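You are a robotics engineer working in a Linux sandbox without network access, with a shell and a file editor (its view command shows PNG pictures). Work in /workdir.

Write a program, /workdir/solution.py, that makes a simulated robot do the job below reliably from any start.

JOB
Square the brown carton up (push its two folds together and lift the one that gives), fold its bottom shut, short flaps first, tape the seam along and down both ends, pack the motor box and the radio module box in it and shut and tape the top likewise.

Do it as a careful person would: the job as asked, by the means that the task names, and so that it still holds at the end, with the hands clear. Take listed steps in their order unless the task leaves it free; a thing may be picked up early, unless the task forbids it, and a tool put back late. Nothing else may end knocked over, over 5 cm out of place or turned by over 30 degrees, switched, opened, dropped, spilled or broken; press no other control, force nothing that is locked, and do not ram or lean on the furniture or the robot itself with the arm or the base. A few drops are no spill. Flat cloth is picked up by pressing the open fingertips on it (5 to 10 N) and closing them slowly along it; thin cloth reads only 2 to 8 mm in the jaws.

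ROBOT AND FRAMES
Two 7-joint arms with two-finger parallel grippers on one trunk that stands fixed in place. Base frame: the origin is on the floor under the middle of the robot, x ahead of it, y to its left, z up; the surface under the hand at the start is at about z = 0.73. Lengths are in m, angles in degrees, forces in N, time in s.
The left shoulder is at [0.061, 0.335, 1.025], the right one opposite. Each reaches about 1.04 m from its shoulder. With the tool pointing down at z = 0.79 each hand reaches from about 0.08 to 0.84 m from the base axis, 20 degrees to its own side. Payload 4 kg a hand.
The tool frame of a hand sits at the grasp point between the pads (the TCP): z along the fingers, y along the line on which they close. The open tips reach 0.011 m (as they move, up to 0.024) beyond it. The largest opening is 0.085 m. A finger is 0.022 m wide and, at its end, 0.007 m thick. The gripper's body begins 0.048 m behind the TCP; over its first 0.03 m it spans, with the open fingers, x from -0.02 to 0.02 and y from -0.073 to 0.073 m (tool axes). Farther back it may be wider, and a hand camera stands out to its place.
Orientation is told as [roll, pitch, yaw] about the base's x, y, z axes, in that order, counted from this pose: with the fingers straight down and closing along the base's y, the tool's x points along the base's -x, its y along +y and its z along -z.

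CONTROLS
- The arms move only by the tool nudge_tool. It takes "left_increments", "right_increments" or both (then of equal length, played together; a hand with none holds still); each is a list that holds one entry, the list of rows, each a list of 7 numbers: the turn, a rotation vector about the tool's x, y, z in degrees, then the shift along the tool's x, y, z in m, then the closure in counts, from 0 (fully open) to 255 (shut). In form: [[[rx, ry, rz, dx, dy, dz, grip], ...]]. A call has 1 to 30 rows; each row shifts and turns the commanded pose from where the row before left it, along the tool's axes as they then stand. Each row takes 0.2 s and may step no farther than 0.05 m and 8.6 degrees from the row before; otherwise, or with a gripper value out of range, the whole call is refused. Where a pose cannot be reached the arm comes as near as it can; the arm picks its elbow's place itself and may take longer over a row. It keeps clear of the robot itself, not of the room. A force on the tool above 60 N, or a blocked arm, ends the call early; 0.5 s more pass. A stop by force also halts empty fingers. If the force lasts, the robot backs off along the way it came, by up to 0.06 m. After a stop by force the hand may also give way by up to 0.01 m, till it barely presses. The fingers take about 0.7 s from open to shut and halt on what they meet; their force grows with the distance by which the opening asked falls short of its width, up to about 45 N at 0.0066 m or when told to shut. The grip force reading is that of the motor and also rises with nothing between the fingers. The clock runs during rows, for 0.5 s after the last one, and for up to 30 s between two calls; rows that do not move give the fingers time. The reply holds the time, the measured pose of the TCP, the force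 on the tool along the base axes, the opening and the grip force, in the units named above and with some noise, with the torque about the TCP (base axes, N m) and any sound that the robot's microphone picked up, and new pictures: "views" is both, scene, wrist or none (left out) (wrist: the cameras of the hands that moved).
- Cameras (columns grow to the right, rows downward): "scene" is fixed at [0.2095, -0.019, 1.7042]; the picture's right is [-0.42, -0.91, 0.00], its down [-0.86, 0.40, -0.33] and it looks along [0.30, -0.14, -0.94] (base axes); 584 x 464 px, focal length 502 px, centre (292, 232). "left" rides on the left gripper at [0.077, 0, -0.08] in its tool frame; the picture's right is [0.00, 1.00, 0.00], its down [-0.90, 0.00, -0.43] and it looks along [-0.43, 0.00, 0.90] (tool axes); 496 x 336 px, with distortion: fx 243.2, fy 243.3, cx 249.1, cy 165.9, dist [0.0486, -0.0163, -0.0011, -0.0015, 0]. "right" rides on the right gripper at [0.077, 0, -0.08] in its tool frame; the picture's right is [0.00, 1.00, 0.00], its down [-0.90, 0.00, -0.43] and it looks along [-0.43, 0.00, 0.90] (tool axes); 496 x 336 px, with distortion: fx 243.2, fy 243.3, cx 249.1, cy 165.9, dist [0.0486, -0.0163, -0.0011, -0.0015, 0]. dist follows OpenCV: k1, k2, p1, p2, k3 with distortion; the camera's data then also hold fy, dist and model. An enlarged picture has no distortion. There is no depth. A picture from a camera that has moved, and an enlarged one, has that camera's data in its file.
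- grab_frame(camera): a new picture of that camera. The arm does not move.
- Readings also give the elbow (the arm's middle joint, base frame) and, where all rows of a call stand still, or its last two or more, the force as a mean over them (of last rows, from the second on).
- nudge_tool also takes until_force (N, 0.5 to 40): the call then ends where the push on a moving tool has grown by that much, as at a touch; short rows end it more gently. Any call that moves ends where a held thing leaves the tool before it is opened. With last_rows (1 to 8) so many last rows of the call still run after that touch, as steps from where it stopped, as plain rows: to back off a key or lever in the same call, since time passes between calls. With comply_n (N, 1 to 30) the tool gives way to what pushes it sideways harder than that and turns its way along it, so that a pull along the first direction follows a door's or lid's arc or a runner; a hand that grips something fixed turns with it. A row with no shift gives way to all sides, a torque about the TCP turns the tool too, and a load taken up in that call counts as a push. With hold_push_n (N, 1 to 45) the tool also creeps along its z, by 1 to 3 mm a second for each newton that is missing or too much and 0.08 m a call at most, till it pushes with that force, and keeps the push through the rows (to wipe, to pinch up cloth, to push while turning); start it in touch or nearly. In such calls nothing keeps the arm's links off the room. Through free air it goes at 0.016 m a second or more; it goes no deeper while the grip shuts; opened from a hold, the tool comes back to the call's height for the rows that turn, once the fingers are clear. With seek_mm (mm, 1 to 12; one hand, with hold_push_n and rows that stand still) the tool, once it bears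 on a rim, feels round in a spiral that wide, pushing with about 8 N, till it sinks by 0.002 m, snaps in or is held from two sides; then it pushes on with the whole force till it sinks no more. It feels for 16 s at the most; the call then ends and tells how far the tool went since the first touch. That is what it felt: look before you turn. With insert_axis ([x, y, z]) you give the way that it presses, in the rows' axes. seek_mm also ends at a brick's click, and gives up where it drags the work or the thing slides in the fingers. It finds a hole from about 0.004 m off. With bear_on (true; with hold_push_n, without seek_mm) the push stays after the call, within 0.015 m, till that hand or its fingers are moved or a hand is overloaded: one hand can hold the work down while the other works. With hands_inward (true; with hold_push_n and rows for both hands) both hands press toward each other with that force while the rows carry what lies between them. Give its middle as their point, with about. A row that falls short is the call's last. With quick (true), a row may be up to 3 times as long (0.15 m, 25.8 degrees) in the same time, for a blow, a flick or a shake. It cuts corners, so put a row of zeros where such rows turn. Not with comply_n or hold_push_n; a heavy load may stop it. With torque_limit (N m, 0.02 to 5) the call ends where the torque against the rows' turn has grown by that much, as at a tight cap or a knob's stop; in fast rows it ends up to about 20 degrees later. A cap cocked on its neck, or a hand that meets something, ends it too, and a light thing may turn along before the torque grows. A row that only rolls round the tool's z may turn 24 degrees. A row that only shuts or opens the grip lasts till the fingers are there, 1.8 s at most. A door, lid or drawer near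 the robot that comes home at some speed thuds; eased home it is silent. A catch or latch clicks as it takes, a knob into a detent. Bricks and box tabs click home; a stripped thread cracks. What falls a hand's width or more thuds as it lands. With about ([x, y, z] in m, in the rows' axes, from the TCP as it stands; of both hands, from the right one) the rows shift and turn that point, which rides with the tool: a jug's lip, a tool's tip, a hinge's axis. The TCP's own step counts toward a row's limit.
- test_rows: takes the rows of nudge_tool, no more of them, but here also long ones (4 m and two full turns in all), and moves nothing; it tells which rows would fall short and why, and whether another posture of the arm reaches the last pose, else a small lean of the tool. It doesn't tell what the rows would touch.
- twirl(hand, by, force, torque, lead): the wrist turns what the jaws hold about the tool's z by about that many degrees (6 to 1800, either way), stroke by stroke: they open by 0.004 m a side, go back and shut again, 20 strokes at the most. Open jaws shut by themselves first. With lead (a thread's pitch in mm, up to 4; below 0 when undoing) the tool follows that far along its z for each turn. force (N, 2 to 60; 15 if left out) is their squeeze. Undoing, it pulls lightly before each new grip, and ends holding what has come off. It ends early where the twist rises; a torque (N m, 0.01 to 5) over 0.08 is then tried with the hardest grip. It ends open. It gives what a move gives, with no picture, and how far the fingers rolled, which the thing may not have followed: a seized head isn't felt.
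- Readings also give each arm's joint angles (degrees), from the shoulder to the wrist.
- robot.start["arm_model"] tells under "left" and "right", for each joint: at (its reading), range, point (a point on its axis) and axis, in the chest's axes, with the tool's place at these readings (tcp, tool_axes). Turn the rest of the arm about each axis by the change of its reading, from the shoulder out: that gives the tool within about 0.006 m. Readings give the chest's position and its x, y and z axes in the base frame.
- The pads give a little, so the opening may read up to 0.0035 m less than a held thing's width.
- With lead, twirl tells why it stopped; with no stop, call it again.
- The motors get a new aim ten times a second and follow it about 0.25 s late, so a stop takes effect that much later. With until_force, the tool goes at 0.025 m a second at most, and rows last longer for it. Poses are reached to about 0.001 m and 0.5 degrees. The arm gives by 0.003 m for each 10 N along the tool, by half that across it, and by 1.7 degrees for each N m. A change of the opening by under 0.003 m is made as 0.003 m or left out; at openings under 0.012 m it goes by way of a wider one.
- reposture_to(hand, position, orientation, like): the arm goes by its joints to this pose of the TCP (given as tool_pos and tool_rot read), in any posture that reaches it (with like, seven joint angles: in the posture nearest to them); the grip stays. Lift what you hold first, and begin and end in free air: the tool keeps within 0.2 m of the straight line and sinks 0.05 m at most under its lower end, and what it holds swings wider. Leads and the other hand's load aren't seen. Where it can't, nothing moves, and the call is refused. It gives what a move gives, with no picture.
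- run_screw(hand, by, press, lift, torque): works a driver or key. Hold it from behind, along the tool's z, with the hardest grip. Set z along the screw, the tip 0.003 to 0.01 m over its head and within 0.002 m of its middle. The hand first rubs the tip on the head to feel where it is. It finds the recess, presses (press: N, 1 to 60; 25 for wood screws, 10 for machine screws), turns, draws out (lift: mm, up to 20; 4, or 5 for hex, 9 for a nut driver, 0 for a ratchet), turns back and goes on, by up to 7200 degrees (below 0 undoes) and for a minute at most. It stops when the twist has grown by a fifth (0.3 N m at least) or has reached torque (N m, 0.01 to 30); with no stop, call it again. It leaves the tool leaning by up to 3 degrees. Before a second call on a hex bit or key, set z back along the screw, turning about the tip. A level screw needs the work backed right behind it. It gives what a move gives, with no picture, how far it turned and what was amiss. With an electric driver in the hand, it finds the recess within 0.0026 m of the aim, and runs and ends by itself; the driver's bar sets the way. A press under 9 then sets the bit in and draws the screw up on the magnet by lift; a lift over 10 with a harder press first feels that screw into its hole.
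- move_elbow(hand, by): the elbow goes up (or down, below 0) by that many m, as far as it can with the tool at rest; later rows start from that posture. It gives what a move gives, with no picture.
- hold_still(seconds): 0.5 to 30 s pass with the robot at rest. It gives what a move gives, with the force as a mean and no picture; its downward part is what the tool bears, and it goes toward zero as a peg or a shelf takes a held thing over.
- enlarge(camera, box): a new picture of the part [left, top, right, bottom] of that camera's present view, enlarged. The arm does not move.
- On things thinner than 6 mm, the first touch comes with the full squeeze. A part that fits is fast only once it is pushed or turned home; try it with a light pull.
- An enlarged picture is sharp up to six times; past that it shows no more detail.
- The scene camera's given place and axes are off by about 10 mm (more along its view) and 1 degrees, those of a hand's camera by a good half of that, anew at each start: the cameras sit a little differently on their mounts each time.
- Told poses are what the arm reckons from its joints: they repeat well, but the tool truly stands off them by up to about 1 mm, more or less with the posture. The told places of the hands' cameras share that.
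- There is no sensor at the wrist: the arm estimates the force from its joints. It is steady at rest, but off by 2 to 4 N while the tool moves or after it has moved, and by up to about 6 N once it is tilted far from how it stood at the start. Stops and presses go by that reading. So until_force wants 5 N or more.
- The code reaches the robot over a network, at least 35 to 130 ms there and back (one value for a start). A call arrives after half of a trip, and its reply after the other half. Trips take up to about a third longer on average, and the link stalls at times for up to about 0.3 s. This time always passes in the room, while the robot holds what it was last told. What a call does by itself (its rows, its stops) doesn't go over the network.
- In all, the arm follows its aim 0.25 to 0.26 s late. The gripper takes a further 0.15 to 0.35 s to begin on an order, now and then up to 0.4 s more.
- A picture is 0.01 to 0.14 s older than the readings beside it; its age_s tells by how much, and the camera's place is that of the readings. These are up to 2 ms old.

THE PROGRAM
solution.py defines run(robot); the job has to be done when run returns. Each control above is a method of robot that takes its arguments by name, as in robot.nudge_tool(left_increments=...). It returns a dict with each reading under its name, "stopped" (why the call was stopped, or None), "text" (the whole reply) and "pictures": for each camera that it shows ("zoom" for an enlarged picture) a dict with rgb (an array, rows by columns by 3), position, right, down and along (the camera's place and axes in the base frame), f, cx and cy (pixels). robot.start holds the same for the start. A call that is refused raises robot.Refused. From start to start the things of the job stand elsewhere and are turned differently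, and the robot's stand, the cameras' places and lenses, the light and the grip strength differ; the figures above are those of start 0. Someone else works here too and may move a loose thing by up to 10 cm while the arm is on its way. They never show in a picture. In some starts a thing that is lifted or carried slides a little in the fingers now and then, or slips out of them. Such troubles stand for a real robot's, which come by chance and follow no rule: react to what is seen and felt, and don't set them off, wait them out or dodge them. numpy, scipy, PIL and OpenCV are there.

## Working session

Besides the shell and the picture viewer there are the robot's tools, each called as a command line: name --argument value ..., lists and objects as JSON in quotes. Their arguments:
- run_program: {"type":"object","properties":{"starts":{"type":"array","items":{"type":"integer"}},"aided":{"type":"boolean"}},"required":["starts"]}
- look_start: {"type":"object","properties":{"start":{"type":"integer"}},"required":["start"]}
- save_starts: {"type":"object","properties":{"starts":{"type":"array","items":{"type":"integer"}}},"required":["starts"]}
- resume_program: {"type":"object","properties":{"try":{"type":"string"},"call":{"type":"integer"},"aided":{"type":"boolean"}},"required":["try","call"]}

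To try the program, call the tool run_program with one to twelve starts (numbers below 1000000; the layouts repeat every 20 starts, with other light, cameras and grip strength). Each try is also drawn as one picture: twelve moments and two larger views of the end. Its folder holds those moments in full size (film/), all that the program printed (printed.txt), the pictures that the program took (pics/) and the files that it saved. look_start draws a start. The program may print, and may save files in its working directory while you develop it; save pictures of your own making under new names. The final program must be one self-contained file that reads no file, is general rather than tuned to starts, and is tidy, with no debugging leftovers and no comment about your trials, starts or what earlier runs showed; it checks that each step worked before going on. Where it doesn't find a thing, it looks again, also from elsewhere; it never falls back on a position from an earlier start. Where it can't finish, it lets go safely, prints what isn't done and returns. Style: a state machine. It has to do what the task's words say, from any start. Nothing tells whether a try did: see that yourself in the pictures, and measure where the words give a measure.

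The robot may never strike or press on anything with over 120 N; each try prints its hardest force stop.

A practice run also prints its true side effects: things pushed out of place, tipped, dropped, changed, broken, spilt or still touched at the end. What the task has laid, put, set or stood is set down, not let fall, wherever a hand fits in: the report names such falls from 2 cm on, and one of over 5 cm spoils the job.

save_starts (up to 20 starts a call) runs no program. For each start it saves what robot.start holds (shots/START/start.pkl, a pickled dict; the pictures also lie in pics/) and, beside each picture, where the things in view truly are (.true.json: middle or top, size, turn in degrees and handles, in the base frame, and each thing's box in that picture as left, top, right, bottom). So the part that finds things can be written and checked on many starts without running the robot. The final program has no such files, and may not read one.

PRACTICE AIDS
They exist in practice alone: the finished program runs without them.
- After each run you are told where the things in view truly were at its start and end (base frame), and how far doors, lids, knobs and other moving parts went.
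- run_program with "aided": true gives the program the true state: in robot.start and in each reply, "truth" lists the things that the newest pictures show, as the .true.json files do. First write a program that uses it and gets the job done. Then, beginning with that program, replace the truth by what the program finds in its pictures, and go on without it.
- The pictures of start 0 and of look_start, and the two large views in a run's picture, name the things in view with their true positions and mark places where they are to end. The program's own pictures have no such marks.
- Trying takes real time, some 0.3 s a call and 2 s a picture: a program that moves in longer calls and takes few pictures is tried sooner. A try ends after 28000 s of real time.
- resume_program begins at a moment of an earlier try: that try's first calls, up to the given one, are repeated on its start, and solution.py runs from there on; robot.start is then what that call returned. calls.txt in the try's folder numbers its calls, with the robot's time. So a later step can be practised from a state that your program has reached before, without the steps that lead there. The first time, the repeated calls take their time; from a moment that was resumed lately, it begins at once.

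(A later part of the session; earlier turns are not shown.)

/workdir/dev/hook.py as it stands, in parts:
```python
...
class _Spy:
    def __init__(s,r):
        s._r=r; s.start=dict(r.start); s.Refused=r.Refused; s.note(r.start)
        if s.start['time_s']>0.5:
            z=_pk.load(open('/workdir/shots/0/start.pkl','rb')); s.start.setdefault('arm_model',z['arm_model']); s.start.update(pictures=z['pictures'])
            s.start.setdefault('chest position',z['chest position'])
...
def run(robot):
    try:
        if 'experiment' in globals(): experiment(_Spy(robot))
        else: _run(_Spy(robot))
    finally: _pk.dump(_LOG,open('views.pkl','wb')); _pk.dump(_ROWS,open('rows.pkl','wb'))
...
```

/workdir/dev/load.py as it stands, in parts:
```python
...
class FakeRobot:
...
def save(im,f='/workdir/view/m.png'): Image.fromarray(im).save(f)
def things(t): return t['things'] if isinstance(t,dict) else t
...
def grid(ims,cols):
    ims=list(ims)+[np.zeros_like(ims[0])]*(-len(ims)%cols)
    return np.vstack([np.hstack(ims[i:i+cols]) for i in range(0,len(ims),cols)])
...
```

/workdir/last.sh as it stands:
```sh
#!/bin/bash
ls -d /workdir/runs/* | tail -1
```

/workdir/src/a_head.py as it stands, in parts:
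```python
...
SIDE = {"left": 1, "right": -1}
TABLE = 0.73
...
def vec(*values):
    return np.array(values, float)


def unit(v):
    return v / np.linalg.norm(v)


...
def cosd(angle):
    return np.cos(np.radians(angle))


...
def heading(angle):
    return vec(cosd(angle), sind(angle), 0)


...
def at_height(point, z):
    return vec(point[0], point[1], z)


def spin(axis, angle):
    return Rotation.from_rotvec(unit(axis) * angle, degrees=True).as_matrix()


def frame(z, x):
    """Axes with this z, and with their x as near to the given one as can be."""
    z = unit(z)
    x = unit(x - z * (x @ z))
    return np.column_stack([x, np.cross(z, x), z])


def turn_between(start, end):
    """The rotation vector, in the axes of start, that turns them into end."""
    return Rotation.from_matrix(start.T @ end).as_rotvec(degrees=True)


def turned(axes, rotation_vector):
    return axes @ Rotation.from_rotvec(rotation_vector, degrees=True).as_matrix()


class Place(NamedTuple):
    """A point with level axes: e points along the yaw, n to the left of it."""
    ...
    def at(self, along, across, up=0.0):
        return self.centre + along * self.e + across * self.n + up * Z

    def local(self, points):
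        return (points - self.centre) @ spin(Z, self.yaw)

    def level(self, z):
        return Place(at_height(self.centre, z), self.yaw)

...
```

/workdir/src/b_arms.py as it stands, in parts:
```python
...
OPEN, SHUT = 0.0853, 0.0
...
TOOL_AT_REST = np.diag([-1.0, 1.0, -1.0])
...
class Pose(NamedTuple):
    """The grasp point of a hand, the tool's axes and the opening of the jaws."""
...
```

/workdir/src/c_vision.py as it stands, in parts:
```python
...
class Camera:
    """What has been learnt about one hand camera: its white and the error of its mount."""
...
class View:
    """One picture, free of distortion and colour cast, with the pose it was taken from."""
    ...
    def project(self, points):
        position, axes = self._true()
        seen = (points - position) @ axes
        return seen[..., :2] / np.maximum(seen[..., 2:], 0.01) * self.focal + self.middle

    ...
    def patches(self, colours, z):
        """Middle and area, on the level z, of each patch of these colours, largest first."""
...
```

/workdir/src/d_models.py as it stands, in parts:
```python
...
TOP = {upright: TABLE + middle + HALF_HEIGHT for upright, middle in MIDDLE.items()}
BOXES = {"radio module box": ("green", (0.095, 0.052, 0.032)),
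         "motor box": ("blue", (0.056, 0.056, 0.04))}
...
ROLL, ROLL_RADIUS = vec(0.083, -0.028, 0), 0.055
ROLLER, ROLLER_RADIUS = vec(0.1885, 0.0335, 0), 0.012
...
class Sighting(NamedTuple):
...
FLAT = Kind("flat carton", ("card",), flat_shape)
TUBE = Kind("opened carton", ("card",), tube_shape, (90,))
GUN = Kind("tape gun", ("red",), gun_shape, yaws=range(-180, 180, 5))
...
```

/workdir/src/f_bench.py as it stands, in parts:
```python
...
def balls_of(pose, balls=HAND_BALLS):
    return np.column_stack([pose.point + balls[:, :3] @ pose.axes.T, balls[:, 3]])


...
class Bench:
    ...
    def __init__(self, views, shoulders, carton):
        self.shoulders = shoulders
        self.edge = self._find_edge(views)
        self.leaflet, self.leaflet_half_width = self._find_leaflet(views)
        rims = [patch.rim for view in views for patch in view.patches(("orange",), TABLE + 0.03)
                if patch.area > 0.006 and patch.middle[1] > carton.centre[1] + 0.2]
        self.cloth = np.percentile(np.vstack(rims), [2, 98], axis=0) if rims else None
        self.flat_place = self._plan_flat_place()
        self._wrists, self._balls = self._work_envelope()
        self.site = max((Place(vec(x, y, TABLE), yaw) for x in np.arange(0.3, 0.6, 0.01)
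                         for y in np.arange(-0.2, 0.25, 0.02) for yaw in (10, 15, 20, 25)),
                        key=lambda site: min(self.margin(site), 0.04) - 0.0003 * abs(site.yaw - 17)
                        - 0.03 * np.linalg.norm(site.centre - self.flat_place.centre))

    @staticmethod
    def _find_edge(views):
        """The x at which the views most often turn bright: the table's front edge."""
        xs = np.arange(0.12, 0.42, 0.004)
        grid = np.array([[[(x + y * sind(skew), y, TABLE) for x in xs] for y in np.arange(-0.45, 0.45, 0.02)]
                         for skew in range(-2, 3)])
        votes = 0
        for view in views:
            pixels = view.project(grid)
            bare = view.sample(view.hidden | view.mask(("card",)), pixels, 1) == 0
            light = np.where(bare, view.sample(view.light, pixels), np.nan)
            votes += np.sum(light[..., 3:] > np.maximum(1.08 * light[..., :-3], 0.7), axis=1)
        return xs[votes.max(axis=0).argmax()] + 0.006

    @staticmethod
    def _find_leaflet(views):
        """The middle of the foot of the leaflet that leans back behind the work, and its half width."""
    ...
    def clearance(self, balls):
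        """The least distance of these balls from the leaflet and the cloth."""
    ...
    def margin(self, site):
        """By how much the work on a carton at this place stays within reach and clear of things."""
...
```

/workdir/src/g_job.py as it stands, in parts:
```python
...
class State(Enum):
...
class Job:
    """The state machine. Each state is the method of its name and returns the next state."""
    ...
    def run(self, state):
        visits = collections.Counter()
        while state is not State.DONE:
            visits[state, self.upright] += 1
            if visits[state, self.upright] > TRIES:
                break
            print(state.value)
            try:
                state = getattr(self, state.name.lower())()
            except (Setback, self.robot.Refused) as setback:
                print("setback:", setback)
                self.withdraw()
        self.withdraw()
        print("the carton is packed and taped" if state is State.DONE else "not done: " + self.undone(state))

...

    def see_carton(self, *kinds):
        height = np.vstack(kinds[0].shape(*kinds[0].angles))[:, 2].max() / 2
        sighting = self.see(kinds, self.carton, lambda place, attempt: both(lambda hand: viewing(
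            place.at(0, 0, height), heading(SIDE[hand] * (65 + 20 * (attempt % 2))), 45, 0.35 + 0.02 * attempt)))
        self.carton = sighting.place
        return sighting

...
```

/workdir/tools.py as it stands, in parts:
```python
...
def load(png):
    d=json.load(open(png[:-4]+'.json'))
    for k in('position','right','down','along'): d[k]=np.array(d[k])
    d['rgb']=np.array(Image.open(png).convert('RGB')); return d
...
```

resume_program --try "051_start0" --call 85 --aided true

```text
start 0: the program ran to its end; ended at 245 s after 30 calls; force stops 0; side effects: none; picture: runs/052_start0/film.png
truly, at the start (base frame, m): brown carton middle [0.425, -0.204, 0.732], turned -88.0 degrees; motor box middle [0.496, 0.079, 0.75], turned 68.0 degrees; brown carton inside top [0.383, -0.205, 0.803], turned -88.0 degrees; radio module box middle [0.693, 0.027, 0.746], turned 99.0 degrees; brown carton back wall middle [0.429, -0.344, 0.741], turned to 178.0 degrees (shut 90.0, open 0.0); brown carton back top flap middle [0.513, -0.342, 0.741], turned to 0.0 degrees (shut 90.0, open 0.0); brown carton front top flap middle [0.509, -0.202, 0.732], turned to 0.0 degrees (shut 90.0, open 0.0); brown carton back bottom flap middle [0.345, -0.346, 0.741], turned to 0.0 degrees (shut 90.0, open 0.0); brown carton left wall middle [0.424, -0.174, 0.738], turned to 2.0 degrees (shut 90.0, open 0.0); brown carton left top flap middle [0.504, -0.172, 0.738], turned to 0.0 degrees (shut 90.0, open 0.0); folded orange t-shirt middle [0.49, 0.268, 0.761], turned -89.0 degrees; brown carton front bottom flap middle [0.341, -0.206, 0.732], turned to 0.0 degrees (shut 90.0, open 0.0); brown carton left bottom flap middle [0.345, -0.176, 0.738], turned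 to 0.0 degrees (shut 90.0, open 0.0); carton leaflet middle [0.827, -0.284, 0.863], turned -94.0 degrees; red tape gun middle [0.511, -0.629, 0.759], turned 0.0 degrees
truly, at the end (base frame, m): brown carton middle [0.424, -0.113, 0.849], turned -158.0 degrees; motor box middle [0.669, 0.335, 0.75], turned 88.0 degrees; brown carton inside top [0.451, -0.179, 0.891], turned -158.0 degrees; radio module box middle [0.669, 0.214, 0.746], turned 180.0 degrees; brown carton front bottom flap middle [0.424, -0.113, 0.933], turned to 0.0 degrees (shut 90.0, open 0.0); brown carton back bottom flap middle [0.471, -0.249, 0.933], turned to 0.0 degrees (shut 90.0, open 0.0); brown carton left bottom flap middle [0.542, -0.143, 0.929], turned to 0.0 degrees (shut 90.0, open 0.0); brown carton right bottom flap middle [0.353, -0.219, 0.929], turned to 0.1 degrees (shut 90.0, open 0.0); brown carton back wall middle [0.471, -0.249, 0.849], turned to 93.2 degrees (shut 90.0, open 0.0); brown carton left wall middle [0.542, -0.143, 0.849], turned to 86.8 degrees (shut 90.0, open 0.0); brown carton right wall middle [0.353, -0.219, 0.849], turned to 86.8 degrees (shut 90.0, open 0.0); brown carton back top flap middle [0.471, -0.249, 0.765], turned to 0.1 degrees (shut 90.0, open 0.0); brown carton front top flap middle [0.424, -0.113, 0.765], turned to 0.1 degrees (shut 90.0, open 0.0); brown carton left top flap middle [0.542, -0.143, 0.769], turned to 0.0 degrees (shut 90.0, open 0.0); brown carton right top flap middle [0.353, -0.219, 0.769], turned to 0.2 degrees (shut 90.0, open 0.0); red tape gun middle [0.511, -0.629, 0.759], turned 0.0 degrees
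truly, parts that move: brown carton back wall turns from 90 (shut) to 0 (open) degrees: 178 at the start, 45 to 178 on the way, 93.2 at the end; brown carton back top flap turns from 90 (shut) to 0 (open) degrees: 0 at the start, 0 to 0.1 on the way, 0.1 at the end; brown carton front top flap turns from 90 (shut) to 0 (open) degrees: 0 at the start, 0 to 0.1 on the way, 0.1 at the end; brown carton back bottom flap turns from 90 (shut) to 0 (open) degrees: 0 at the start, 0 to 0 on the way, 0 at the end; brown carton left wall turns from 90 (shut) to 0 (open) degrees: 2 at the start, 2 to 135 on the way, 86.8 at the end; brown carton left top flap turns from 90 (shut) to 0 (open) degrees: 0 at the start, 0 to 0 on the way, 0 at the end; brown carton front bottom flap turns from 90 (shut) to 0 (open) degrees: 0 at the start, 0 to 0 on the way, 0 at the end; brown carton left bottom flap turns from 90 (shut) to 0 (open) degrees: 0 at the start, 0 to 0 on the way, 0 at the end
iment l lag [-1.  4.  0.] F [-1. 10. -3.] r lag [ 2. -5.  0.] F [ 2. -8. -0.]
0.6666666666666666 [-27, 107, -91, 120, -58, -16, 13, 0.9049] [-43, 73, -42, 74, -23, 96, -22, 1.1509]
elbow [-25, 88, -73, 119, 55, -12, -109, 1.0412] [-43, 73, -42, 73, -23, 96, -22, 1.1499]
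time_s: 201.9
left_tool_pos: [0.4244, -0.0918, 0.9323]
left_tool_rot: [78.1, -60.1, -166.5]
left_ft_force: [-2.3, 10.4, -1.3]
left_moment: [0.26, 0.14, -0.25]
left_grip_width: 0.0
left_grasp_force: 35.9
left_joint angles: [-25.4, 88.7, -73.1, 119.9, 55.1, -12.5, -109.8]
left_elbow: [0.4359, 0.5188,  5.300000000000011
       l lag [-0.3  3.7 -0.2] F [-2.3 10.4 -1.3] w 0.0 r lag [ 3.1 -5.  -0.1] F [ 2.5 -7.8  0. ] w 0.0 BBF0 BTF0 BW94 FBF0 FTF0 LBF0 LTF0 LW86 RBF0
      [99] experiment l lag [-1.  4. -0.] F [-2. 11. -2.] r lag [ 3. -6. -0.] F [  4. -10.   0.]
0.8333333333333333 [-23, 89, -67, 126, 43, -30, -109, 1.032] [-42, 74, -38, 73, -28, 98, -33, 1.1398]
      [100] experiment l lag [-1.  4. -1.] F [-5. 12. -1.] r lag [ 3. -6. -1.] F [  5. -10.  -0.]
1.0 [-18, 94, -66, 133, 32, -49, -108, 1.0] [-40, 74, -34, 74, -33, 98, -45, 1.1442]
elbow [17, 61, -12, 134, 46, -92, -161, 1.2259] [-40, 74, -34, 74, -33, 98, -45, 1.1442]
time_s: 207.7
left_tool_pos: [0.4186, -0.0892, 0.9287]
left_tool_rot: [-32.4, -89.9, -37.7]
left_ft_force: [-4.7, 11.8, -0.8]
left_moment: [-0.07, -0.12, 0.04]
left_grip_width: 0.0
left_grasp_force: 34.8
left_joint angles: [17.0, 61.6, -12.3, 134.4, 46.1, -92.7, -161.5]
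left_elbow: [0.415, 0.2271, 1 2.8999999999999773
       l lag [-0.1  4.8 -1.3] F [-4.7 11.8 -0.8] w 0.0 r lag [ 3.3 -6.2 -0.6] F [ 4.6 -9.8 -0.1] w 0.0 BBF0 BTF0 BW94 FBF0 FTF0 LBF0 LTF0 LW86 RBF0
      [102] experiment l lag [-1.  5.  0.] F [-3. 11.  0.] r lag [ 3. -6. -0.] F [  3. -10.  -1.]
set [15, 70, -13, 131, 48, -93, -155, 1.168] [-39, 79, -32, 72, -31, 97, -42, 1.108]
up [4, 49, -17, 144, 52, -86, -162, 1.2989] [-42, 70, -35, 65, -35, 109, -54, 1.1701]
      [105] joints left [14, 12, 26, 91, 174, -78, -137] elbow [0.1499, 0.3128, 1.4351]
      [106] reposture left [-44, 18, -51, 89, 14, 79, 21]
rest [-44, 18, -51, 89, 14, 79, 21, 1.4259] [-57, 23, -57, 85, 19, 81, 29, 1.413]
   [109] saw upturned carton [ 0.445 -0.183] 22.5 [3. 1. 3. 4.] q=0.84 moved 6 err [-2.8 -1.9] 0.5 BBF0 BTF0 BW93 FBF0 FTF0 LBF0 LTF0 LW87 RBF0 RTF0 RW87 (0.3s)
see [9, 41, -32, 56, -11, 81, -98, 1.3439] [-31, 36, -34, 65, -10, 98, -65, 1.3641]
ov [16, 42, -62, 54, 37, 100, 42, 1.3389] [-50, 33, -83, 81, 33, 93, 75, 1.3792]
```

```bash
cd /workdir; head -20 $(./last.sh)/printed.txt | cut -c1-160; cat > dev/ik.py <<'E'
exec(open('/workdir/dev/load.py').read())
START=FakeRobot(0).start; CH=vec(*START['chest position'])
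class Arm:
    def __init__(s,h):
        m=START['arm_model'][h]; s.at=vec(*m['at']); s.p=np.array(m['point'])+CH; s.a=np.array([unit(vec(*a)) for a in m['axis']]); s.tcp=vec(*m['tcp'])+CH
        s.R=frame(vec(*m['tool_axes'][2]),vec(*m['tool_axes'][0])); s.lim=np.array(m['range'])
    def fk(s,q):
        R=np.eye(3); t=np.zeros(3); P=[];A=[]
        for i in range(7):
            p=R@s.p[i]+t; a=R@s.a[i]; P.append(p); A.append(a)
            th=math.radians(q[i]-s.at[i]); K=np.array([[0,-a[2],a[1]],[a[2],0,-a[0]],[-a[1],a[0],0]]); Q=np.eye(3)+math.sin(th)*K+(1-math.cos(th))*K@K
            R=Q@R; t=Q@(t-p)+p
        tcp=R@s.tcp+t; P=np.array(P); A=np.array(A)
        return tcp,R@s.R,np.vstack([np.cross(A,tcp-P).T,A.T]),P
    def solve(s,q,p,R,W=np.ones(7),pull=None,it=6,damp=1e-4):
        q=np.array(q,float)
        for k in range(it):
            t,Rt,J,_=s.fk(q); e=np.r_[p-t,Rotation.from_matrix(R@Rt.T).as_rotvec()]
            Wk=W.copy()
            for _ in range(3):
                Ji=(J*Wk).T@np.linalg.inv((J*Wk)@J.T+damp*np.eye(6)); dq=np.degrees(Ji@e)
                if pull is not None and k==0: dq+=(np.eye(7)-Ji@J)@pull(q)
                bad=((q+dq<s.lim[:,0])|(q+dq>s.lim[:,1]))&(Wk>0)
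                if not bad.any(): break
                Wk=Wk*~bad
            q=np.clip(q+dq,s.lim[:,0],s.lim[:,1])
            if np.abs(e).max()<2e-4: break
        return q
ARM={h:Arm(h) for h in SIDE}
def follow(h,q,start,poses,sub=2,**k):
    last=start
    for p in poses:
        tb=turn_between(last[1],p[1])
        for s in np.arange(1,sub+1)/sub: q=ARM[h].solve(q,last[0]+s*(p[0]-last[0]),turned(last[1],s*tb),**k)
        last=p
    return q
if __name__=='__main__':
    for n,before,rows,after,stop in pickle.load(open(f'/workdir/runs/{sys.argv[1]}/rows.pkl','rb')):
        for h in rows[0]:
            if stop or len(rows)<2: continue
            q=follow(h,before[h][1],before[h][0],[r[h] for r in rows])
            print(n,h[0],len(rows),np.round(before[h][1]).astype(int),np.round(after[h]).astype(int),np.round(q-after[h]).astype(int))
E
python3 dev/ik.py 052_start0
```

```text
over [-28, 54, -72, 117, -46, 13, 24, 1.275] [-72, 56, -62, 95, -15, 75, 22, 1.2629]
down [-21, 85, -70, 116, -34, -7, 36, 1.0669] [-66, 72, -53, 102, -7, 57, 31, 1.16]
      [92] experiment l lag [1. 3. 0.] F [-0. 10.  0.] r lag [ 1. -5. -0.] F [-1. -8.  1.]
      [93] experiment l lag [ 1.  3. -1.] F [ 0.  9. -2.] r lag [ 2. -4. -1.] F [ 2. -7.  0.]
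lift [-19, 68, -73, 115, -42, -1, 28, 1.1849] [-68, 61, -60, 104, -13, 61, 25, 1.231]
      [94] experiment l lag [ 1.  4. -0.] F [-1.  8. -2.] r lag [ 1. -4. -0.] F [ 1. -6. -0.]
0.16666666666666666 [-19, 67, -69, 113, -48, 6, 20, 1.1931] [-59, 62, -54, 94, -14, 72, 13, 1.2262]
      [95] experiment l lag [ 1.  3. -1.] F [-1.  9.  0.] r lag [ 2. -5. -0.] F [ 1. -8. -1.]
0.3333333333333333 [-21, 71, -69, 113, -58, 9, 19, 1.163] [-52, 65, -49, 85, -16, 83, 1, 1.2041]
      [96] experiment l lag [-0.  4. -1.] F [-2. 12. -2.] r lag [ 2. -4. -1.] F [ 3. -8. -0.]
0.5 [-24, 83, -75, 115, -64, 3, 18, 1.0779] [-46, 69, -45, 78, -19, 91, -10, 1.1749]
      [97] joints left [-27, 107, -91, 120, -58, -16, 13] elbow [0.414, 0.524, 0.9049]
      [97] experiment l lag [-1.  4.  0.] F [-1. 10. -3.] r lag [ 2. -5.  0.] F [ 2. -8. -0.]
0.6666666666666666 [-27, 107, -91, 120, -58, -16, 13, 0.9049] [-43, 73, -42, 74, -23, 96, -22, 1.1509]
elbow [-25, 88, -73, 119, 55, -12, -109, 1.0412] [-43, 73, -42, 73, -23, 96, -22, 1.1499]
time_s: 201.9
left_tool_pos: [0.4244, -0.0918, 0.9323]
left_tool_rot: [78.1, -60.1, -166.5]
left_ft_force: [-2.3, 10.4, -1.3]
left_moment: [0.26, 0.14, -0.25]
86 l 10 [ 40  36  -7  68 -11  62 -42] [ 27  42   0  53 -33  85 -89] [0 0 0 0 0 0 0]
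86 r 10 [-53  34 -25  76  -7  85 -57] [-34  40 -34  63  -8  99 -62] [0 0 1 0 0 0 1]
89 l 12 [ 27  42   0  53 -33  85 -89] [-29  54 -73 117 -47  13  25] [ 19 -20  37   1 -36  30  28]
90 r 12 [-34  40 -34  63  -8  99 -62] [-73  56 -62  96 -15  75  22] [0 0 0 0 0 0 0]
91 l 8 [-29  54 -73 117 -47  13  25] [-21  85 -71 117 -35  -8  36] [ 0  0  0  0 -1 -1  2]
91 r 8 [-73  56 -62  96 -15  75  22] [-67  72 -53 102  -8  57  32] [0 0 0 0 1 0 0]
92 l 8 [-21  85 -71 117 -35  -8  36] [-19  86 -71 116 -35  -9  36] [ 0  0  0  0  0 -1  0]
92 r 8 [-67  72 -53 102  -8  57  32] [-66  72 -53 104  -8  54  31] [0 0 0 0 0 0 0]
93 l 7 [-19  86 -71 116 -35  -9  36] [-20  68 -74 116 -42  -2  28] [ 0  1 -1  0 -1 -1  1]
93 r 7 [-66  72 -53 104  -8  54  31] [-69  61 -60 104 -13  61  25] [1 0 0 0 0 0 1]
94 l 3 [-20  68 -74 116 -42  -2  28] [-20  67 -70 113 -49   7  20] [ 0  1 -1  0 -1 -1  1]
94 r 3 [-69  61 -60 104 -13  61  25] [-60  62 -54  95 -14  73  13] [0 0 0 0 0 0 0]
95 l 3 [-20  67 -70 113 -49   7  20] [-21  72 -69 113 -58  10  19] [ 0  1 -1  0  4 -2 -4]
95 r 3 [-60  62 -54  95 -14  73  13] [-52  66 -50  86 -16  83   2] [0 0 0 0 0 0 0]
96 l 3 [-21  72 -69 113 -58  10  19] [-25  84 -76 115 -64   4  19] [ 0  1 -1  0  0 -2  0]
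96 r 3 [-52  66 -50  86 -16  83   2] [-46  70 -45  78 -20  92 -10] [ 0  0 -1  1  0 -1  0]
97 l 3 [-25  84 -76 115 -64   4  19] [-27 107 -91 120 -59 -16  13] [ 1  1 -1  0  1 -1  0]
97 r 3 [-46  70 -45  78 -20  92 -10] [-44  73 -42  74 -23  97 -22] [ 1  0  1  1 -1  0  1]
99 l 3 [ -25   89  -73  120   55  -12 -110] [ -23   90  -67  126   44  -30 -109] [ 1  0  1  0  0 -1  0]
99 r 3 [-44  73 -42  74 -23  97 -22] [-42  75 -38  73 -28  99 -34] [ 0  0 -1  0  0  0  0]
100 l 3 [ -23   90  -67  126   44  -30 -109] [ -19   94  -66  133   32  -49 -108] [ 1  0  0  0  0 -1  0]
100 r 3 [-42  75 -38  73 -28  99 -34] [-41  74 -34  74 -33  98 -46] [ 0  0  0  1  0 -1  0]
102 l 12 [  17   62  -12  134   46  -93 -162] [  15   70  -14  131   48  -94 -156] [ 3 -1  3  0 -1 -2 -2]
102 r 12 [-41  74 -34  74 -33  98 -45] [-40  79 -32  72 -31  98 -42] [ 0  0  0  1  0 -1  0]
103 l 6 [  15   70  -14  131   48  -94 -156] [  14   71  -13  133   50  -95 -154] [ 0  0  0  0  0 -1  0]
103 r 6 [-40  79 -32  72 -31  98 -42] [-40  80 -33  70 -30  99 -44] [ 0  0  1  0 -1  0  1]
104 l 4 [  14   71  -13  133   50  -95 -154] [   4   50  -18  144   52  -87 -162] [ 3  0  4  0  0 -3 -1]
104 r 4 [-40  80 -33  70 -30  99 -44] [-43  70 -36  65 -35 110 -54] [0 0 0 0 0 0 0]
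105 l 23 [   4   50  -18  144   52  -87 -162] [  15   12   26   91  174  -78 -138] [ 4  0  5  1 -1  0  1]
105 r 23 [-43  70 -36  65 -35 110 -54] [-57  24 -57  86  20  82  29] [0 0 0 0 0 0 0]
107 l 14 [-44  18 -52  90  15  79  21] [ 10  41 -33  57 -12  81 -98] [ 0  0 -1  0  0  0  0]
107 r 14 [-57  24 -57  86  20  82  29] [-31  37 -34  65 -10  98 -65] [0 0 0 1 0 0 0]
110 l 23 [ 10  41 -33  57 -12  81 -98] [-25  31 -74  79  30  91  60] [ 0  0  1  0 -1  0  1]
110 r 23 [-31  37 -34  65 -10  98 -65] [-13  35 -73  73  33  94  51] [0 0 0 0 0 0 0]
113 l 7 [-25  31 -74  79  30  91  60] [ 16  42 -62  54  38 100  42] [0 0 0 0 0 0 0]
113 r 7 [-13  35 -73  73  33  94  51] [-51  34 -83  82  33  93  76] [0 0 0 0 0 0 0]
```

```bash
cd /workdir; cat > dev/dry.py <<'E'
"""kinematic dry run: python3 dev/dry.py [-v] [-r seed] layouts..."""
import sys,io,contextlib,inspect
_argv=sys.argv[1:]; sys.argv=sys.argv[:1]
exec(open('/workdir/dev/ik.py').read().split("if __name__")[0])
VERB='-v' in _argv; SEED=int(_argv[_argv.index('-r')+1]) if '-r' in _argv else None
def truth(i):
    T={}
    for f in glob.glob(f'/workdir/shots/{i}/pics/*.true.json'):
        for t in json.load(open(f))['things']:
            if t['name']=='folded orange t-shirt' and t['centre'][2]<0.75: continue
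            T[t['name']]=t
    for f in glob.glob(f'/workdir/runs/04[45]_start{i}/log.pkl'):
        for x in pickle.load(open(f,'rb')):
            for t in things(x[3] or []):
                if t['name']=='folded orange t-shirt' and t['centre'][2]<0.75: continue
                T.setdefault(t['name'],t)
    return T
def seg(a,b,n): return a+np.linspace(0,1,n)[:,None]*(b-a)
def body(h,q,gun):
    tcp,R,J,P=ARM[h].fk(q); pose=Pose(tcp,R,0)
    links=np.vstack([np.column_stack([seg(P[1],P[3],8),np.full(8,0.05)]),np.column_stack([seg(P[3],P[5],7),np.full(7,0.045)]),np.column_stack([seg(P[5],tcp-0.13*R[:,2],4),np.full(4,0.045)])])
    hand=balls_of(pose,np.array([(0,0,0,0.02),(0,0.045,-0.06,0.022),(0,-0.045,-0.06,0.022),(0.077,0,-0.08,0.025)]))
    if gun: hand=np.vstack([hand,balls_of(pose,np.array([(*ROLL,0.05),(*ROLLER,0.02)]))])
    return links,hand
class Fake:
    class Refused(Exception): pass
    def __init__(s,i):
        s.start=FakeRobot(i).start; s.q={h:vec(*s.start[h+'_joint angles']) for h in SIDE}; s.cmd={h:ARM[h].fk(s.q[h])[:2] for h in SIDE}; s.w={h:OPEN for h in SIDE}; s.t=0; s.notes={}; s.job=None; s.calls=0
        s.start=dict(s.start,**s.read()); s.hold=None
    def read(s,text=''):
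        r={'stopped':None,'text':text,'time_s':s.t}
        for h in SIDE:
            p,R,J,P=ARM[h].fk(s.q[h]); r.update({h+'_tool_pos':list(p),h+'_tool_rot':list(Rotation.from_matrix(R@TOOL_AT_REST).as_euler('xyz',degrees=True)),h+'_ft_force':[0,0,0],h+'_grip_width':s.w[h],h+'_joint angles':list(s.q[h]),h+'_elbow':list(P[3])})
        return r
    def where(s):
        f=sys._getframe(); out=[]
        while f:
            if 'g_job' in f.f_code.co_filename and f.f_code.co_name not in('run','<lambda>','see','look','see_carton'): out.append(f'{f.f_code.co_name}:{f.f_lineno}')
            if f.f_code.co_name=='travel': out.append('T')
            f=f.f_back
        return ('U.' if s.job.upright else '')+'/'.join(out[::-1])
    def note(s,w,what,v,worse=min):
        k=(w,what); s.notes[k]=worse(s.notes.get(k,v),v)
    def check(s,w,hands):
        B={h:body(h,s.q[h],h=='right' and h in s.job.arms.carrying) for h in SIDE}; A={h:np.vstack(B[h]) for h in SIDE}
        d=(np.linalg.norm(A['left'][:,None,:3]-A['right'][None,:,:3],axis=2)-A['left'][:,3:]-A['right'][:,3]).min()
        if d<0.015: s.note(w,'arms',round(d*1000))
        for h in hands:
            q=s.q[h]; L,H=B[h]; n=h[0]
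            if q[5]<12: s.note(w,n+'J6',round(q[5]))
            if q[5]>115: s.note(w,n+'J6hi',round(q[5]),max)
            if q[3]<12: s.note(w,n+'J4lo',round(q[3]))
            if q[3]>143: s.note(w,n+'J4hi',round(q[3]),max)
            if q[1]<-10: s.note(w,n+'J2',round(q[1]))
            for j in(0,2,4,6):
                if abs(q[j])>(168 if j>2 else 125): s.note(w,f'{n}J{j+1}',round(abs(q[j])),max)
            if L[7,2]<0.98: s.note(w,n+'elbow',round(L[7,2],2))
            d=(L[:,2]-L[:,3]).min()-TABLE
            if d<0.02: s.note(w,n+'table',round(d*1000))
            d=(A[h][:,1]-A[h][:,3]).min()-s.wall
            if d<0.02: s.note(w,n+'wall',round(d*1000))
            d=s.bench.clearance(A[h])
            if d<0.008: s.note(w,n+'leaf/cloth',round(d*1000))
            for name,(pl,half) in s.obstacles().items():
                C=A[h] if '/T' in w else np.vstack([L,H[3:4]]) if name=='carton' else L
                d=(np.linalg.norm(np.maximum(np.abs(pl.local(C[:,:3]))-half,0),axis=1)-C[:,3]).min()
                if d<0.005: s.note(w,n+name,round(d*1000))
    def obstacles(s):
        o={}; j=s.job
        if s.height: o['carton']=(j.carton.level(TABLE),vec(*s.height))
        if j.gun is not None and 'right' not in j.arms.carrying: o['gun']=(Place(j.gun.at(0.045,0),j.gun.yaw),vec(0.155,0.06,0.058))
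        if 'left' not in j.arms.carrying:
            for n,p in j.boxes.items(): o[n[:5]]=(p,vec(*BOXES[n][1])*[0.5,0.5,1])
        return o
    def nudge_tool(s,until_force=None,**k):
        rows={h[:-11]:v[0] for h,v in k.items()}; w=s.where(); text=''; s.calls+=1
        for i in range(len(next(iter(rows.values())))):
            for h,rr in rows.items():
                r=vec(*rr[i]); assert np.linalg.norm(r[:3])<=8.6 and np.linalg.norm(r[3:6])<=0.05,(w,r)
                p,R=s.cmd[h]; new=(p+R@r[3:6],turned(R,r[:3]))
                if np.abs(r[:6]).max()>1e-9: s.q[h]=follow(h,s.q[h],s.cmd[h],[new],sub=2 if min(abs(s.q[h][5]),s.q[h][3])<25 else 1)
                s.cmd[h]=new; s.w[h]=OPEN*(1-r[6]/255); t,Rt,_,_=ARM[h].fk(s.q[h])
                e=np.linalg.norm(t-new[0]); a=np.linalg.norm(turn_between(Rt,new[1]))
                if e>0.002 or a>1.5: s.note(w,h[0]+'SHORT',round(max(e*1000,a)),max)
            s.t+=0.2; s.check(w,rows)
        s.t+=0.6
        if VERB: print(f'{w:60s}',*[f"{h[0]}{[int(x) for x in s.q[h]]}" for h in rows],file=sys.stderr)
        r=s.read(text); f=sys._getframe()
        while f:
            if f.f_code.co_name=='take': r[f.f_locals['hand']+'_grip_width']=f.f_locals['grip'].width
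            f=f.f_back
        return r
    def move_elbow(s,hand,by):
        q=s.q[hand]; z0=ARM[hand].fk(q)[3][3,2]; w=s.where()
        for _ in range(300):
            t,R,J,P=ARM[hand].fk(q); n=np.linalg.svd(J)[2][-1]; dz=ARM[hand].fk(q+n)[3][3,2]-P[3,2]
            q2=ARM[hand].solve(q+1.5*n*np.sign(dz*by),*s.cmd[hand]); z=ARM[hand].fk(q2)[3][3,2]
            if (z-P[3,2])*np.sign(by)<2e-5 or abs(z-z0)>abs(by): break
            q=s.q[hand]=q2; s.check(w,[hand])
        s.t+=3
        if VERB: print(f'{w:60s} elbow',hand[0],[int(x) for x in q],file=sys.stderr)
        return s.read()
    def reposture_to(s,hand,position,orientation,like):
        R=Rotation.from_euler('xyz',orientation,degrees=True).as_matrix()@TOOL_AT_REST; q0=s.q[hand]; p0=s.cmd[hand][0]; w=s.where(); p=vec(*position)
        q=ARM[hand].solve(vec(*like),p,R,it=30); s.cmd[hand]=(p,R); dev=0
        for u in np.linspace(0,1,20):
            s.q[hand]=q0+u*(q-q0); t=ARM[hand].fk(s.q[hand])[0]; dev=max(dev,np.linalg.norm(seg(p0,p,20)-t,axis=1).min())
        s.note(w,hand[0]+'REPOSTURE',round(dev,2),max); s.t+=4
        return s.read()
def dry(i):
    global recognise,refine,spot,still_there,flat_by_slits,tape_share,Bench
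    T=truth(i); rb=Fake(i); job=rb.job=Job(rb); rng=np.random.default_rng(SEED and SEED*100+i); noise=0 if SEED is None else 1
    ts=T.get('folded orange t-shirt',{'centre':[0.44,0.27,0]})['centre']; rb.wall=ts[1]-1.06; rb.height=None
    def at(c,yaw): return Place(vec(c[0],c[1],TABLE)+noise*vec(*rng.normal(0,0.008,2),0),yaw+noise*rng.normal(0,3))
    t=T['brown carton']; P={FLAT.name:at(vec(*t['centre'])+0.07*heading(t['yaw']),t['yaw'])}
    for n in BOXES: P[n]=at(T[n]['centre'],T[n]['yaw'])
    t=T.get('red tape gun',{'centre':[ts[0]+0.05,ts[1]-0.87,0],'yaw':10}); P[GUN.name]=at(vec(*t['centre'])+spin(Z,t['yaw'])@vec(-0.047,-0.017,0),t['yaw'])
    t=T.get('carton leaflet',{'centre':[ts[0]+0.32,ts[1]-0.55,0],'yaw':-90}); lf=Place(at_height(vec(*t['centre'])-0.0975*heading(t['yaw']+90),TABLE),t['yaw']+90)
    B=globals().setdefault('_Bench',Bench)
    class Bench(B):
        _find_edge=staticmethod(lambda v: ts[0]-0.2); _find_leaflet=staticmethod(lambda v:(lf,0.22))
        _find_cloth=staticmethod(lambda v,c: np.array([[ts[0]-0.115,ts[1]-0.125],[ts[0]+0.105,ts[1]+0.38]]))
    rb.bench=Bench([],job.arms.shoulder,P[FLAT.name])
    job.snap=lambda hands=SIDE: [None for h in hands]
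    def recognise(views,kinds,place,radius=0):
        k=kinds[0]
        if k.name in P: place=P.pop(k.name) if k is not FLAT and job.bench else P[k.name] if not job.bench else place
        if 'carton' in k.name:
            rb.height=None if k is FLAT else (0.12,0.0735,0.207) if k is TUBE else (0.1035,0.0735,TOP[job.upright]-TABLE+0.071*cosd(min(k.angles)))
            if k is not FLAT: place=Place(place.centre+noise*vec(*rng.normal(0,0.004,2),0),place.yaw+noise*rng.normal(0,1))
        return Sighting(k,place,vec(*k.angles),1)
    refine=lambda views,kind,place,calibrate=False: Sighting(kind,place,vec(*kind.angles),1)
    spot=lambda views,kind: P[kind.name]; still_there=lambda *a: True; flat_by_slits=lambda v,p: p; tape_share=lambda *a: 1.0
    for name,val in globals().get('STUBS',{}).items(): setattr(job,name,val)
    cc=job.carry_carton
    def carry(*a,**k):
        h,rb.height=rb.height,None; cc(*a,**k)
    job.carry_carton=carry
    out=io.StringIO()
    with contextlib.redirect_stdout(out): job.run(State.SURVEY)
    b=rb.bench; lines=out.getvalue().split('\n')
    print(f'== {i}: site {b.site.centre[:2]} {b.site.yaw} m={b.margin(b.site):.3f} flat {b.flat_place.centre[:2]} t={rb.t:.0f} calls={rb.calls}',[l for l in lines if 'setback' in l or 'not done' in l][:3])
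    by={}
    for (w,what),v in rb.notes.items(): by.setdefault(w,[]).append(f'{what}={v}')
    for w,v in by.items(): print('    ',w,*v)
if __name__=='__main__':
    for i in [int(a) for k,a in enumerate(_argv) if a.isdigit() and _argv[k-1]!='-r']: dry(i)
E
python3 - <<'E'
def sub(f,a,b):
    s=open(f).read(); assert s.count(a)==1,(f,a,s.count(a)); open(f,'w').write(s.replace(a,b))
f='/workdir/src/f_bench.py'
sub(f,'''        rims = [patch.rim for view in views for patch in view.patches(("orange",), TABLE + 0.03)
                if patch.area > 0.006 and patch.middle[1] > carton.centre[1] + 0.2]
        self.cloth = np.percentile(np.vstack(rims), [2, 98], axis=0) if rims else None
''','''        self.cloth = self._find_cloth(views, carton)
''')
sub(f,'''    @staticmethod
    def _find_leaflet''','''    @staticmethod
    def _find_cloth(views, carton):
        """The least and the greatest x and y of the clothes that lie to the left of the carton."""
        rims = [patch.rim for view in views for patch in view.patches(("orange",), TABLE + 0.03)
                if patch.area > 0.006 and patch.middle[1] > carton.centre[1] + 0.2]
        return np.percentile(np.vstack(rims), [2, 98], axis=0) if rims else None

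    @staticmethod
    def _find_leaflet''')
E
time python3 dev/dry.py 0 7 16
```

```text
== 0: site [ 0.45 -0.18] 20 m=0.041 flat [ 0.46  -0.117] t=601 calls=219 []
     square:296/lower:134 lleaf/cloth=6
     square:297 lleaf/cloth=7
     stand:316/carry_carton:164 lJ6=-6
     stand:316/carry_carton:165 lJ6=-8
     stand:316/carry_carton:170 lJ6=-42 lelbow=0.79 lleaf/cloth=-39 ltable=6
     stand:316/carry_carton:171 lJ6=-36 lelbow=0.78 ltable=4 lleaf/cloth=-41
     stand:316/carry_carton:173 lJ6=-35 lelbow=0.78 ltable=4 lleaf/cloth=-39
     stand:316/carry_carton:174 lJ6=-46 lelbow=0.81 lleaf/cloth=-14 lJ4hi=143
     stand:316/carry_carton:176/rest:115/T lJ6=-38 lelbow=0.97
     fold_short:326 rJ7=175
     fold_short:327 rJ7=173
     fold_long:343/T lJ7=169
     fold_long:345 lJ7=171 lcarton=1
     fold_long:347 lJ7=170
     tape:359/run_gun:385/T rwall=6 rJ6hi=117
     tape:359/run_gun:396/T lcarton=2
     tape:359/run_gun:398/roll:381 rwall=0
     tape:359/run_gun:400 rwall=-2
     tape:359/run_gun:402/roll:381 rwall=-2
     tape:359/run_gun:403/roll:381 rwall=-5
     tape:359/run_gun:404/roll:381 rwall=-3
     tape:359/run_gun:405 rwall=14
     tape:360/return_gun:412/T rcarton=-5
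     tape:360/return_gun:413/put_down:153/T rJ6hi=117 rwall=6
     turn:430/carry_carton:163/T lJ6=-29
     turn:430/carry_carton:164 lJ6=-52 relbow=0.98
     turn:430/carry_carton:165 lJ6=-51 relbow=0.98
     turn:430/carry_carton:170 lJ6=-85 lelbow=0.78 lleaf/cloth=-40 ltable=5
     turn:430/carry_carton:171 lJ6=-66 lelbow=0.78 ltable=4 lleaf/cloth=-41
     turn:430/carry_carton:173 lJ6=-64 lelbow=0.78 ltable=3 lleaf/cloth=-42
     turn:430/carry_carton:174 lJ6=-74 lelbow=0.81 lleaf/cloth=-18
     turn:430/carry_carton:176/rest:115/T lJ6=-116 lJ3=138
     turn:430/carry_carton:176/rest:118 lREPOSTURE=0.44
     U.pack:446/lower:134 lcarton=-25
     U.pack:447/release:148 lcarton=-44
     U.pack:447/release:150 lcarton=-44
     U.pack:448 lcarton=-25
     U.fold_short:326 rJ7=175
     U.fold_short:327 rJ7=173
     U.fold_long:345 lJ7=169 lcarton=1
     U.fold_long:347 lJ7=169
     U.tape:359/run_gun:385/T rwall=6 rJ6hi=117
     U.tape:359/run_gun:396/T lcarton=2
     U.tape:359/run_gun:397 lJ6=11
     U.tape:359/run_gun:398/roll:381 rwall=-6
     U.tape:359/run_gun:400 rwall=-8
     U.tape:359/run_gun:402/roll:381 rwall=-7
     U.tape:359/run_gun:403/roll:381 rwall=-6
     U.tape:359/run_gun:404/roll:381 rwall=-5
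     U.tape:359/run_gun:405 rwall=6
     U.tape:360/return_gun:412/T rcarton=-3
     U.tape:360/return_gun:413/put_down:153/T rJ6hi=117 rwall=6
== 7: site [ 0.37 -0.2 ] 15 m=0.005 flat [0.39  0.033] t=614 calls=221 []
     align:268 rJ6=11
     align:273 rJ6=11
     square:296/lower:134 lleaf/cloth=6
     square:297 lleaf/cloth=7
     square:300 rJ6=8
     square:302 rJ6=9
     stand:316/carry_carton:163/T rwall=-87
     stand:316/carry_carton:164 rwall=-117
     stand:316/carry_carton:165 rwall=-110
     stand:316/carry_carton:170 rwall=-103
     stand:316/carry_carton:171 rwall=-78
     stand:316/carry_carton:173 rwall=-81
     stand:316/carry_carton:174 lJ4hi=144 rwall=-81 lSHORT=31 lelbow=0.91 lJ5=173
     stand:316/carry_carton:176/rest:115/T lJ4hi=144 lJ5=174 rwall=-68 lJ6=-100
     stand:316/carry_carton:176/rest:118 lREPOSTURE=0.42
     fold_short:324/T rJ2=-22
     fold_short:326 rJ2=-19
     fold_short:327 rJ2=-13
     fold_short:328 rJ2=-26
     fold_long:343/T lJ7=169
     fold_long:345 lJ7=170 lcarton=1
     fold_long:347 lJ7=170
     tape:358/pick_gun:374/take:139 rwall=17
     tape:358/pick_gun:374/take:140/lower:134 rwall=7
     tape:358/pick_gun:374/take:141 rwall=7
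     tape:359/run_gun:383 rwall=10
     tape:359/run_gun:385/T rwall=-131
     tape:359/run_gun:387 rwall=-109
     tape:359/run_gun:393/roll:381 rwall=12
     tape:359/run_gun:396/T lcarton=2
     tape:359/run_gun:398/roll:381 rwall=-100
     tape:359/run_gun:400 rwall=-103
     tape:359/run_gun:402/roll:381 rwall=-105
     tape:359/run_gun:403/roll:381 rwall=-129
     tape:359/run_gun:404/roll:381 rwall=-126
     tape:359/run_gun:405 rwall=-96
     tape:360/return_gun:412/T rwall=-127 rcarton=-5
     tape:360/return_gun:413/put_down:153/T rwall=-131
     check_tape:418/T rwall=-30
     turn:429/T rwall=-12
     turn:430/carry_carton:163/T lJ6=-30 rwall=-102
     turn:430/carry_carton:164 lJ6=-56 rwall=-121 lJ4hi=143
     turn:430/carry_carton:165 lJ6=-55 rwall=-119
     turn:430/carry_carton:170 lJ6=-87 rwall=-117 lelbow=0.79 lleaf/cloth=-39 ltable=6 lJ4hi=145 lSHORT=7
     turn:430/carry_carton:171 lJ6=-67 lelbow=0.81 lleaf/cloth=-20
     turn:430/carry_carton:173 lJ6=-67 lelbow=0.8 lleaf/cloth=-22 rwall=19
     turn:430/carry_carton:174 lJ6=-70 lJ4hi=145 lelbow=0.83 lleaf/cloth=6 rwall=-24
     turn:430/carry_carton:176/rest:115/T lJ6=-114 rwall=-24 lJ3=133
     turn:430/carry_carton:176/rest:118 lREPOSTURE=0.44
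     U.pack:438/T rwall=-40
     U.pack:446/lower:134 lcarton=-25
     U.pack:447/release:148 lcarton=-44
     U.pack:447/release:150 lcarton=-44
     U.pack:448 lcarton=-25
     U.pack:437/see_standing:99/T rwall=12
     U.fold_short:321/see_standing:99/T rwall=12
     U.fold_short:324/T rJ2=-12
     U.fold_short:326 rJ4hi=145 rSHORT=40 rJ2=-21 rJ7=175
     U.fold_short:327 rJ7=173 rJ4hi=145
     U.fold_short:328 rJ2=-14
     U.fold_long:343/T lJ7=174
     U.fold_long:345 lJ7=175 lcarton=1
     U.fold_long:347 lJ7=174
     U.fold_long:348 lJ6=10
     U.fold_long:349 lJ6=8
     U.fold_long:350 lJ6=9
     U.tape:359/run_gun:385/T rwall=-131 rJ6hi=115
     U.tape:359/run_gun:387 rwall=-109
     U.tape:359/run_gun:393/roll:381 rwall=18
     U.tape:359/run_gun:396/T lcarton=2
     U.tape:359/run_gun:397 lJ6=6 lJ7=169
     U.tape:359/run_gun:398/roll:381 rwall=-123
     U.tape:359/run_gun:400 rwall=-127
     U.tape:359/run_gun:402/roll:381 rwall=-127
     U.tape:359/run_gun:403/roll:381 rwall=-143
     U.tape:359/run_gun:404/roll:381 rwall=-140
     U.tape:359/run_gun:405 rwall=-114
     U.tape:360/return_gun:410 lJ6=10 lJ7=168
     U.tape:360/return_gun:412/T rwall=-127 rcarton=-3
     U.tape:360/return_gun:413/put_down:153/T rwall=-131
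     U.withdraw:128/rest:115/T rwall=8
== 16: site [ 0.46 -0.16] 20 m=0.041 flat [0.46  0.083] t=591 calls=218 []
     square:296/lower:134 lleaf/cloth=6
     square:297 lleaf/cloth=7
     stand:316/carry_carton:170 rwall=10
     stand:316/carry_carton:171 rwall=10
     stand:316/carry_carton:173 rwall=-5
     stand:316/carry_carton:174 rwall=-47 rJ6hi=116 lJ4hi=144
     stand:316/carry_carton:176/rest:115/T rwall=-60
     fold_short:326 rJ7=175
     fold_short:327 rJ7=174
     fold_long:345 lcarton=1
     tape:359/run_gun:385/T rwall=-134
     tape:359/run_gun:387 rwall=-115
     tape:359/run_gun:396/T lcarton=2
     tape:359/run_gun:398/roll:381 rwall=-140
     tape:359/run_gun:400 rwall=-146
     tape:359/run_gun:402/roll:381 rwall=-146
     tape:359/run_gun:403/roll:381 rwall=-157
     tape:359/run_gun:404/roll:381 rwall=-152
     tape:359/run_gun:405 rwall=-115
     tape:360/return_gun:412/T rwall=-134 rcarton=-5
     tape:360/return_gun:413/put_down:153/T rwall=-129
     check_tape:418/T rwall=19
     turn:430/carry_carton:163/T rwall=-86
     turn:430/carry_carton:164 rwall=-98
     turn:430/carry_carton:165 rwall=-96
     turn:430/carry_carton:170 rwall=-94 lJ5=174
     turn:430/carry_carton:173 rwall=19
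     turn:430/carry_carton:174 rwall=-23 lJ5=173
     turn:430/carry_carton:176/rest:115/T lJ5=169 rwall=-23 lJ6=-116
     turn:430/carry_carton:176/rest:118 lREPOSTURE=0.45
     U.pack:438/T rwall=-50
     U.pack:446/lower:134 lcarton=-25
     U.pack:447/release:148 lcarton=-44
     U.pack:447/release:150 lcarton=-44
     U.pack:448 lcarton=-25
     U.pack:437/see_standing:99/T rwall=2
     U.fold_short:321/see_standing:99/T rwall=2
     U.fold_short:326 rJ7=171
     U.fold_short:327 rJ7=170
     U.fold_long:343/T lJ7=169
     U.fold_long:345 lJ7=171 lcarton=1
     U.fold_long:347 lJ7=171
     U.tape:359/run_gun:385/T rwall=-134
     U.tape:359/run_gun:387 rwall=-115
     U.tape:359/run_gun:396/T lcarton=2
     U.tape:359/run_gun:397 lJ6=11
     U.tape:359/run_gun:398/roll:381 rwall=-159
     U.tape:359/run_gun:400 rwall=-166
     U.tape:359/run_gun:402/roll:381 rwall=-165
     U.tape:359/run_gun:403/roll:381 rwall=-169
     U.tape:359/run_gun:404/roll:381 rwall=-164
     U.tape:359/run_gun:405 rwall=-132
     U.tape:360/return_gun:412/T rwall=-134 rcarton=-3 rJ6hi=116
     U.tape:360/return_gun:413/put_down:153/T rwall=-129/workdir/src/b_arms.py:198: UserWarning: Gimbal lock detected. Setting third angle to zero since it is not possible to uniquely determine all angles.
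  self.reading = self.robot.nudge_tool(

real	0m18.987s
user	0m18.477s
sys	0m0.248s
```

```bash
cd /workdir; python3 - <<'E'
exec(open('dev/load.py').read())
ims=[]
for i in (7,16,14,9,6,0):
    st=FakeRobot(i).start; v=View(st['pictures']['scene'],Camera(st['pictures']['scene'])); im=np.ascontiguousarray(cv2.resize(st['pictures']['scene']['rgb'],None,fx=1.1,fy=1.1))
    for y in np.arange(-0.9,0.6,0.1):
        p=v.project(np.array([[0.2,y,TABLE],[1.0,y,TABLE]]))*1.1; cv2.line(im,tuple(p[0].astype(int)),tuple(p[1].astype(int)),(0,0,255),1); cv2.putText(im,f'{y:.1f}',tuple(p[0].astype(int)),0,0.4,(255,255,0))
    for x in np.arange(0.2,1.01,0.2):
        p=v.project(np.array([[x,-0.9,TABLE],[x,0.5,TABLE]]))*1.1; cv2.line(im,tuple(p[0].astype(int)),tuple(p[1].astype(int)),(0,255,255),1)
    cv2.putText(im,str(i),(5,20),0,0.8,(255,0,0),2); ims.append(im)
save(grid(ims,3))
E
```

```text
(no output)
```

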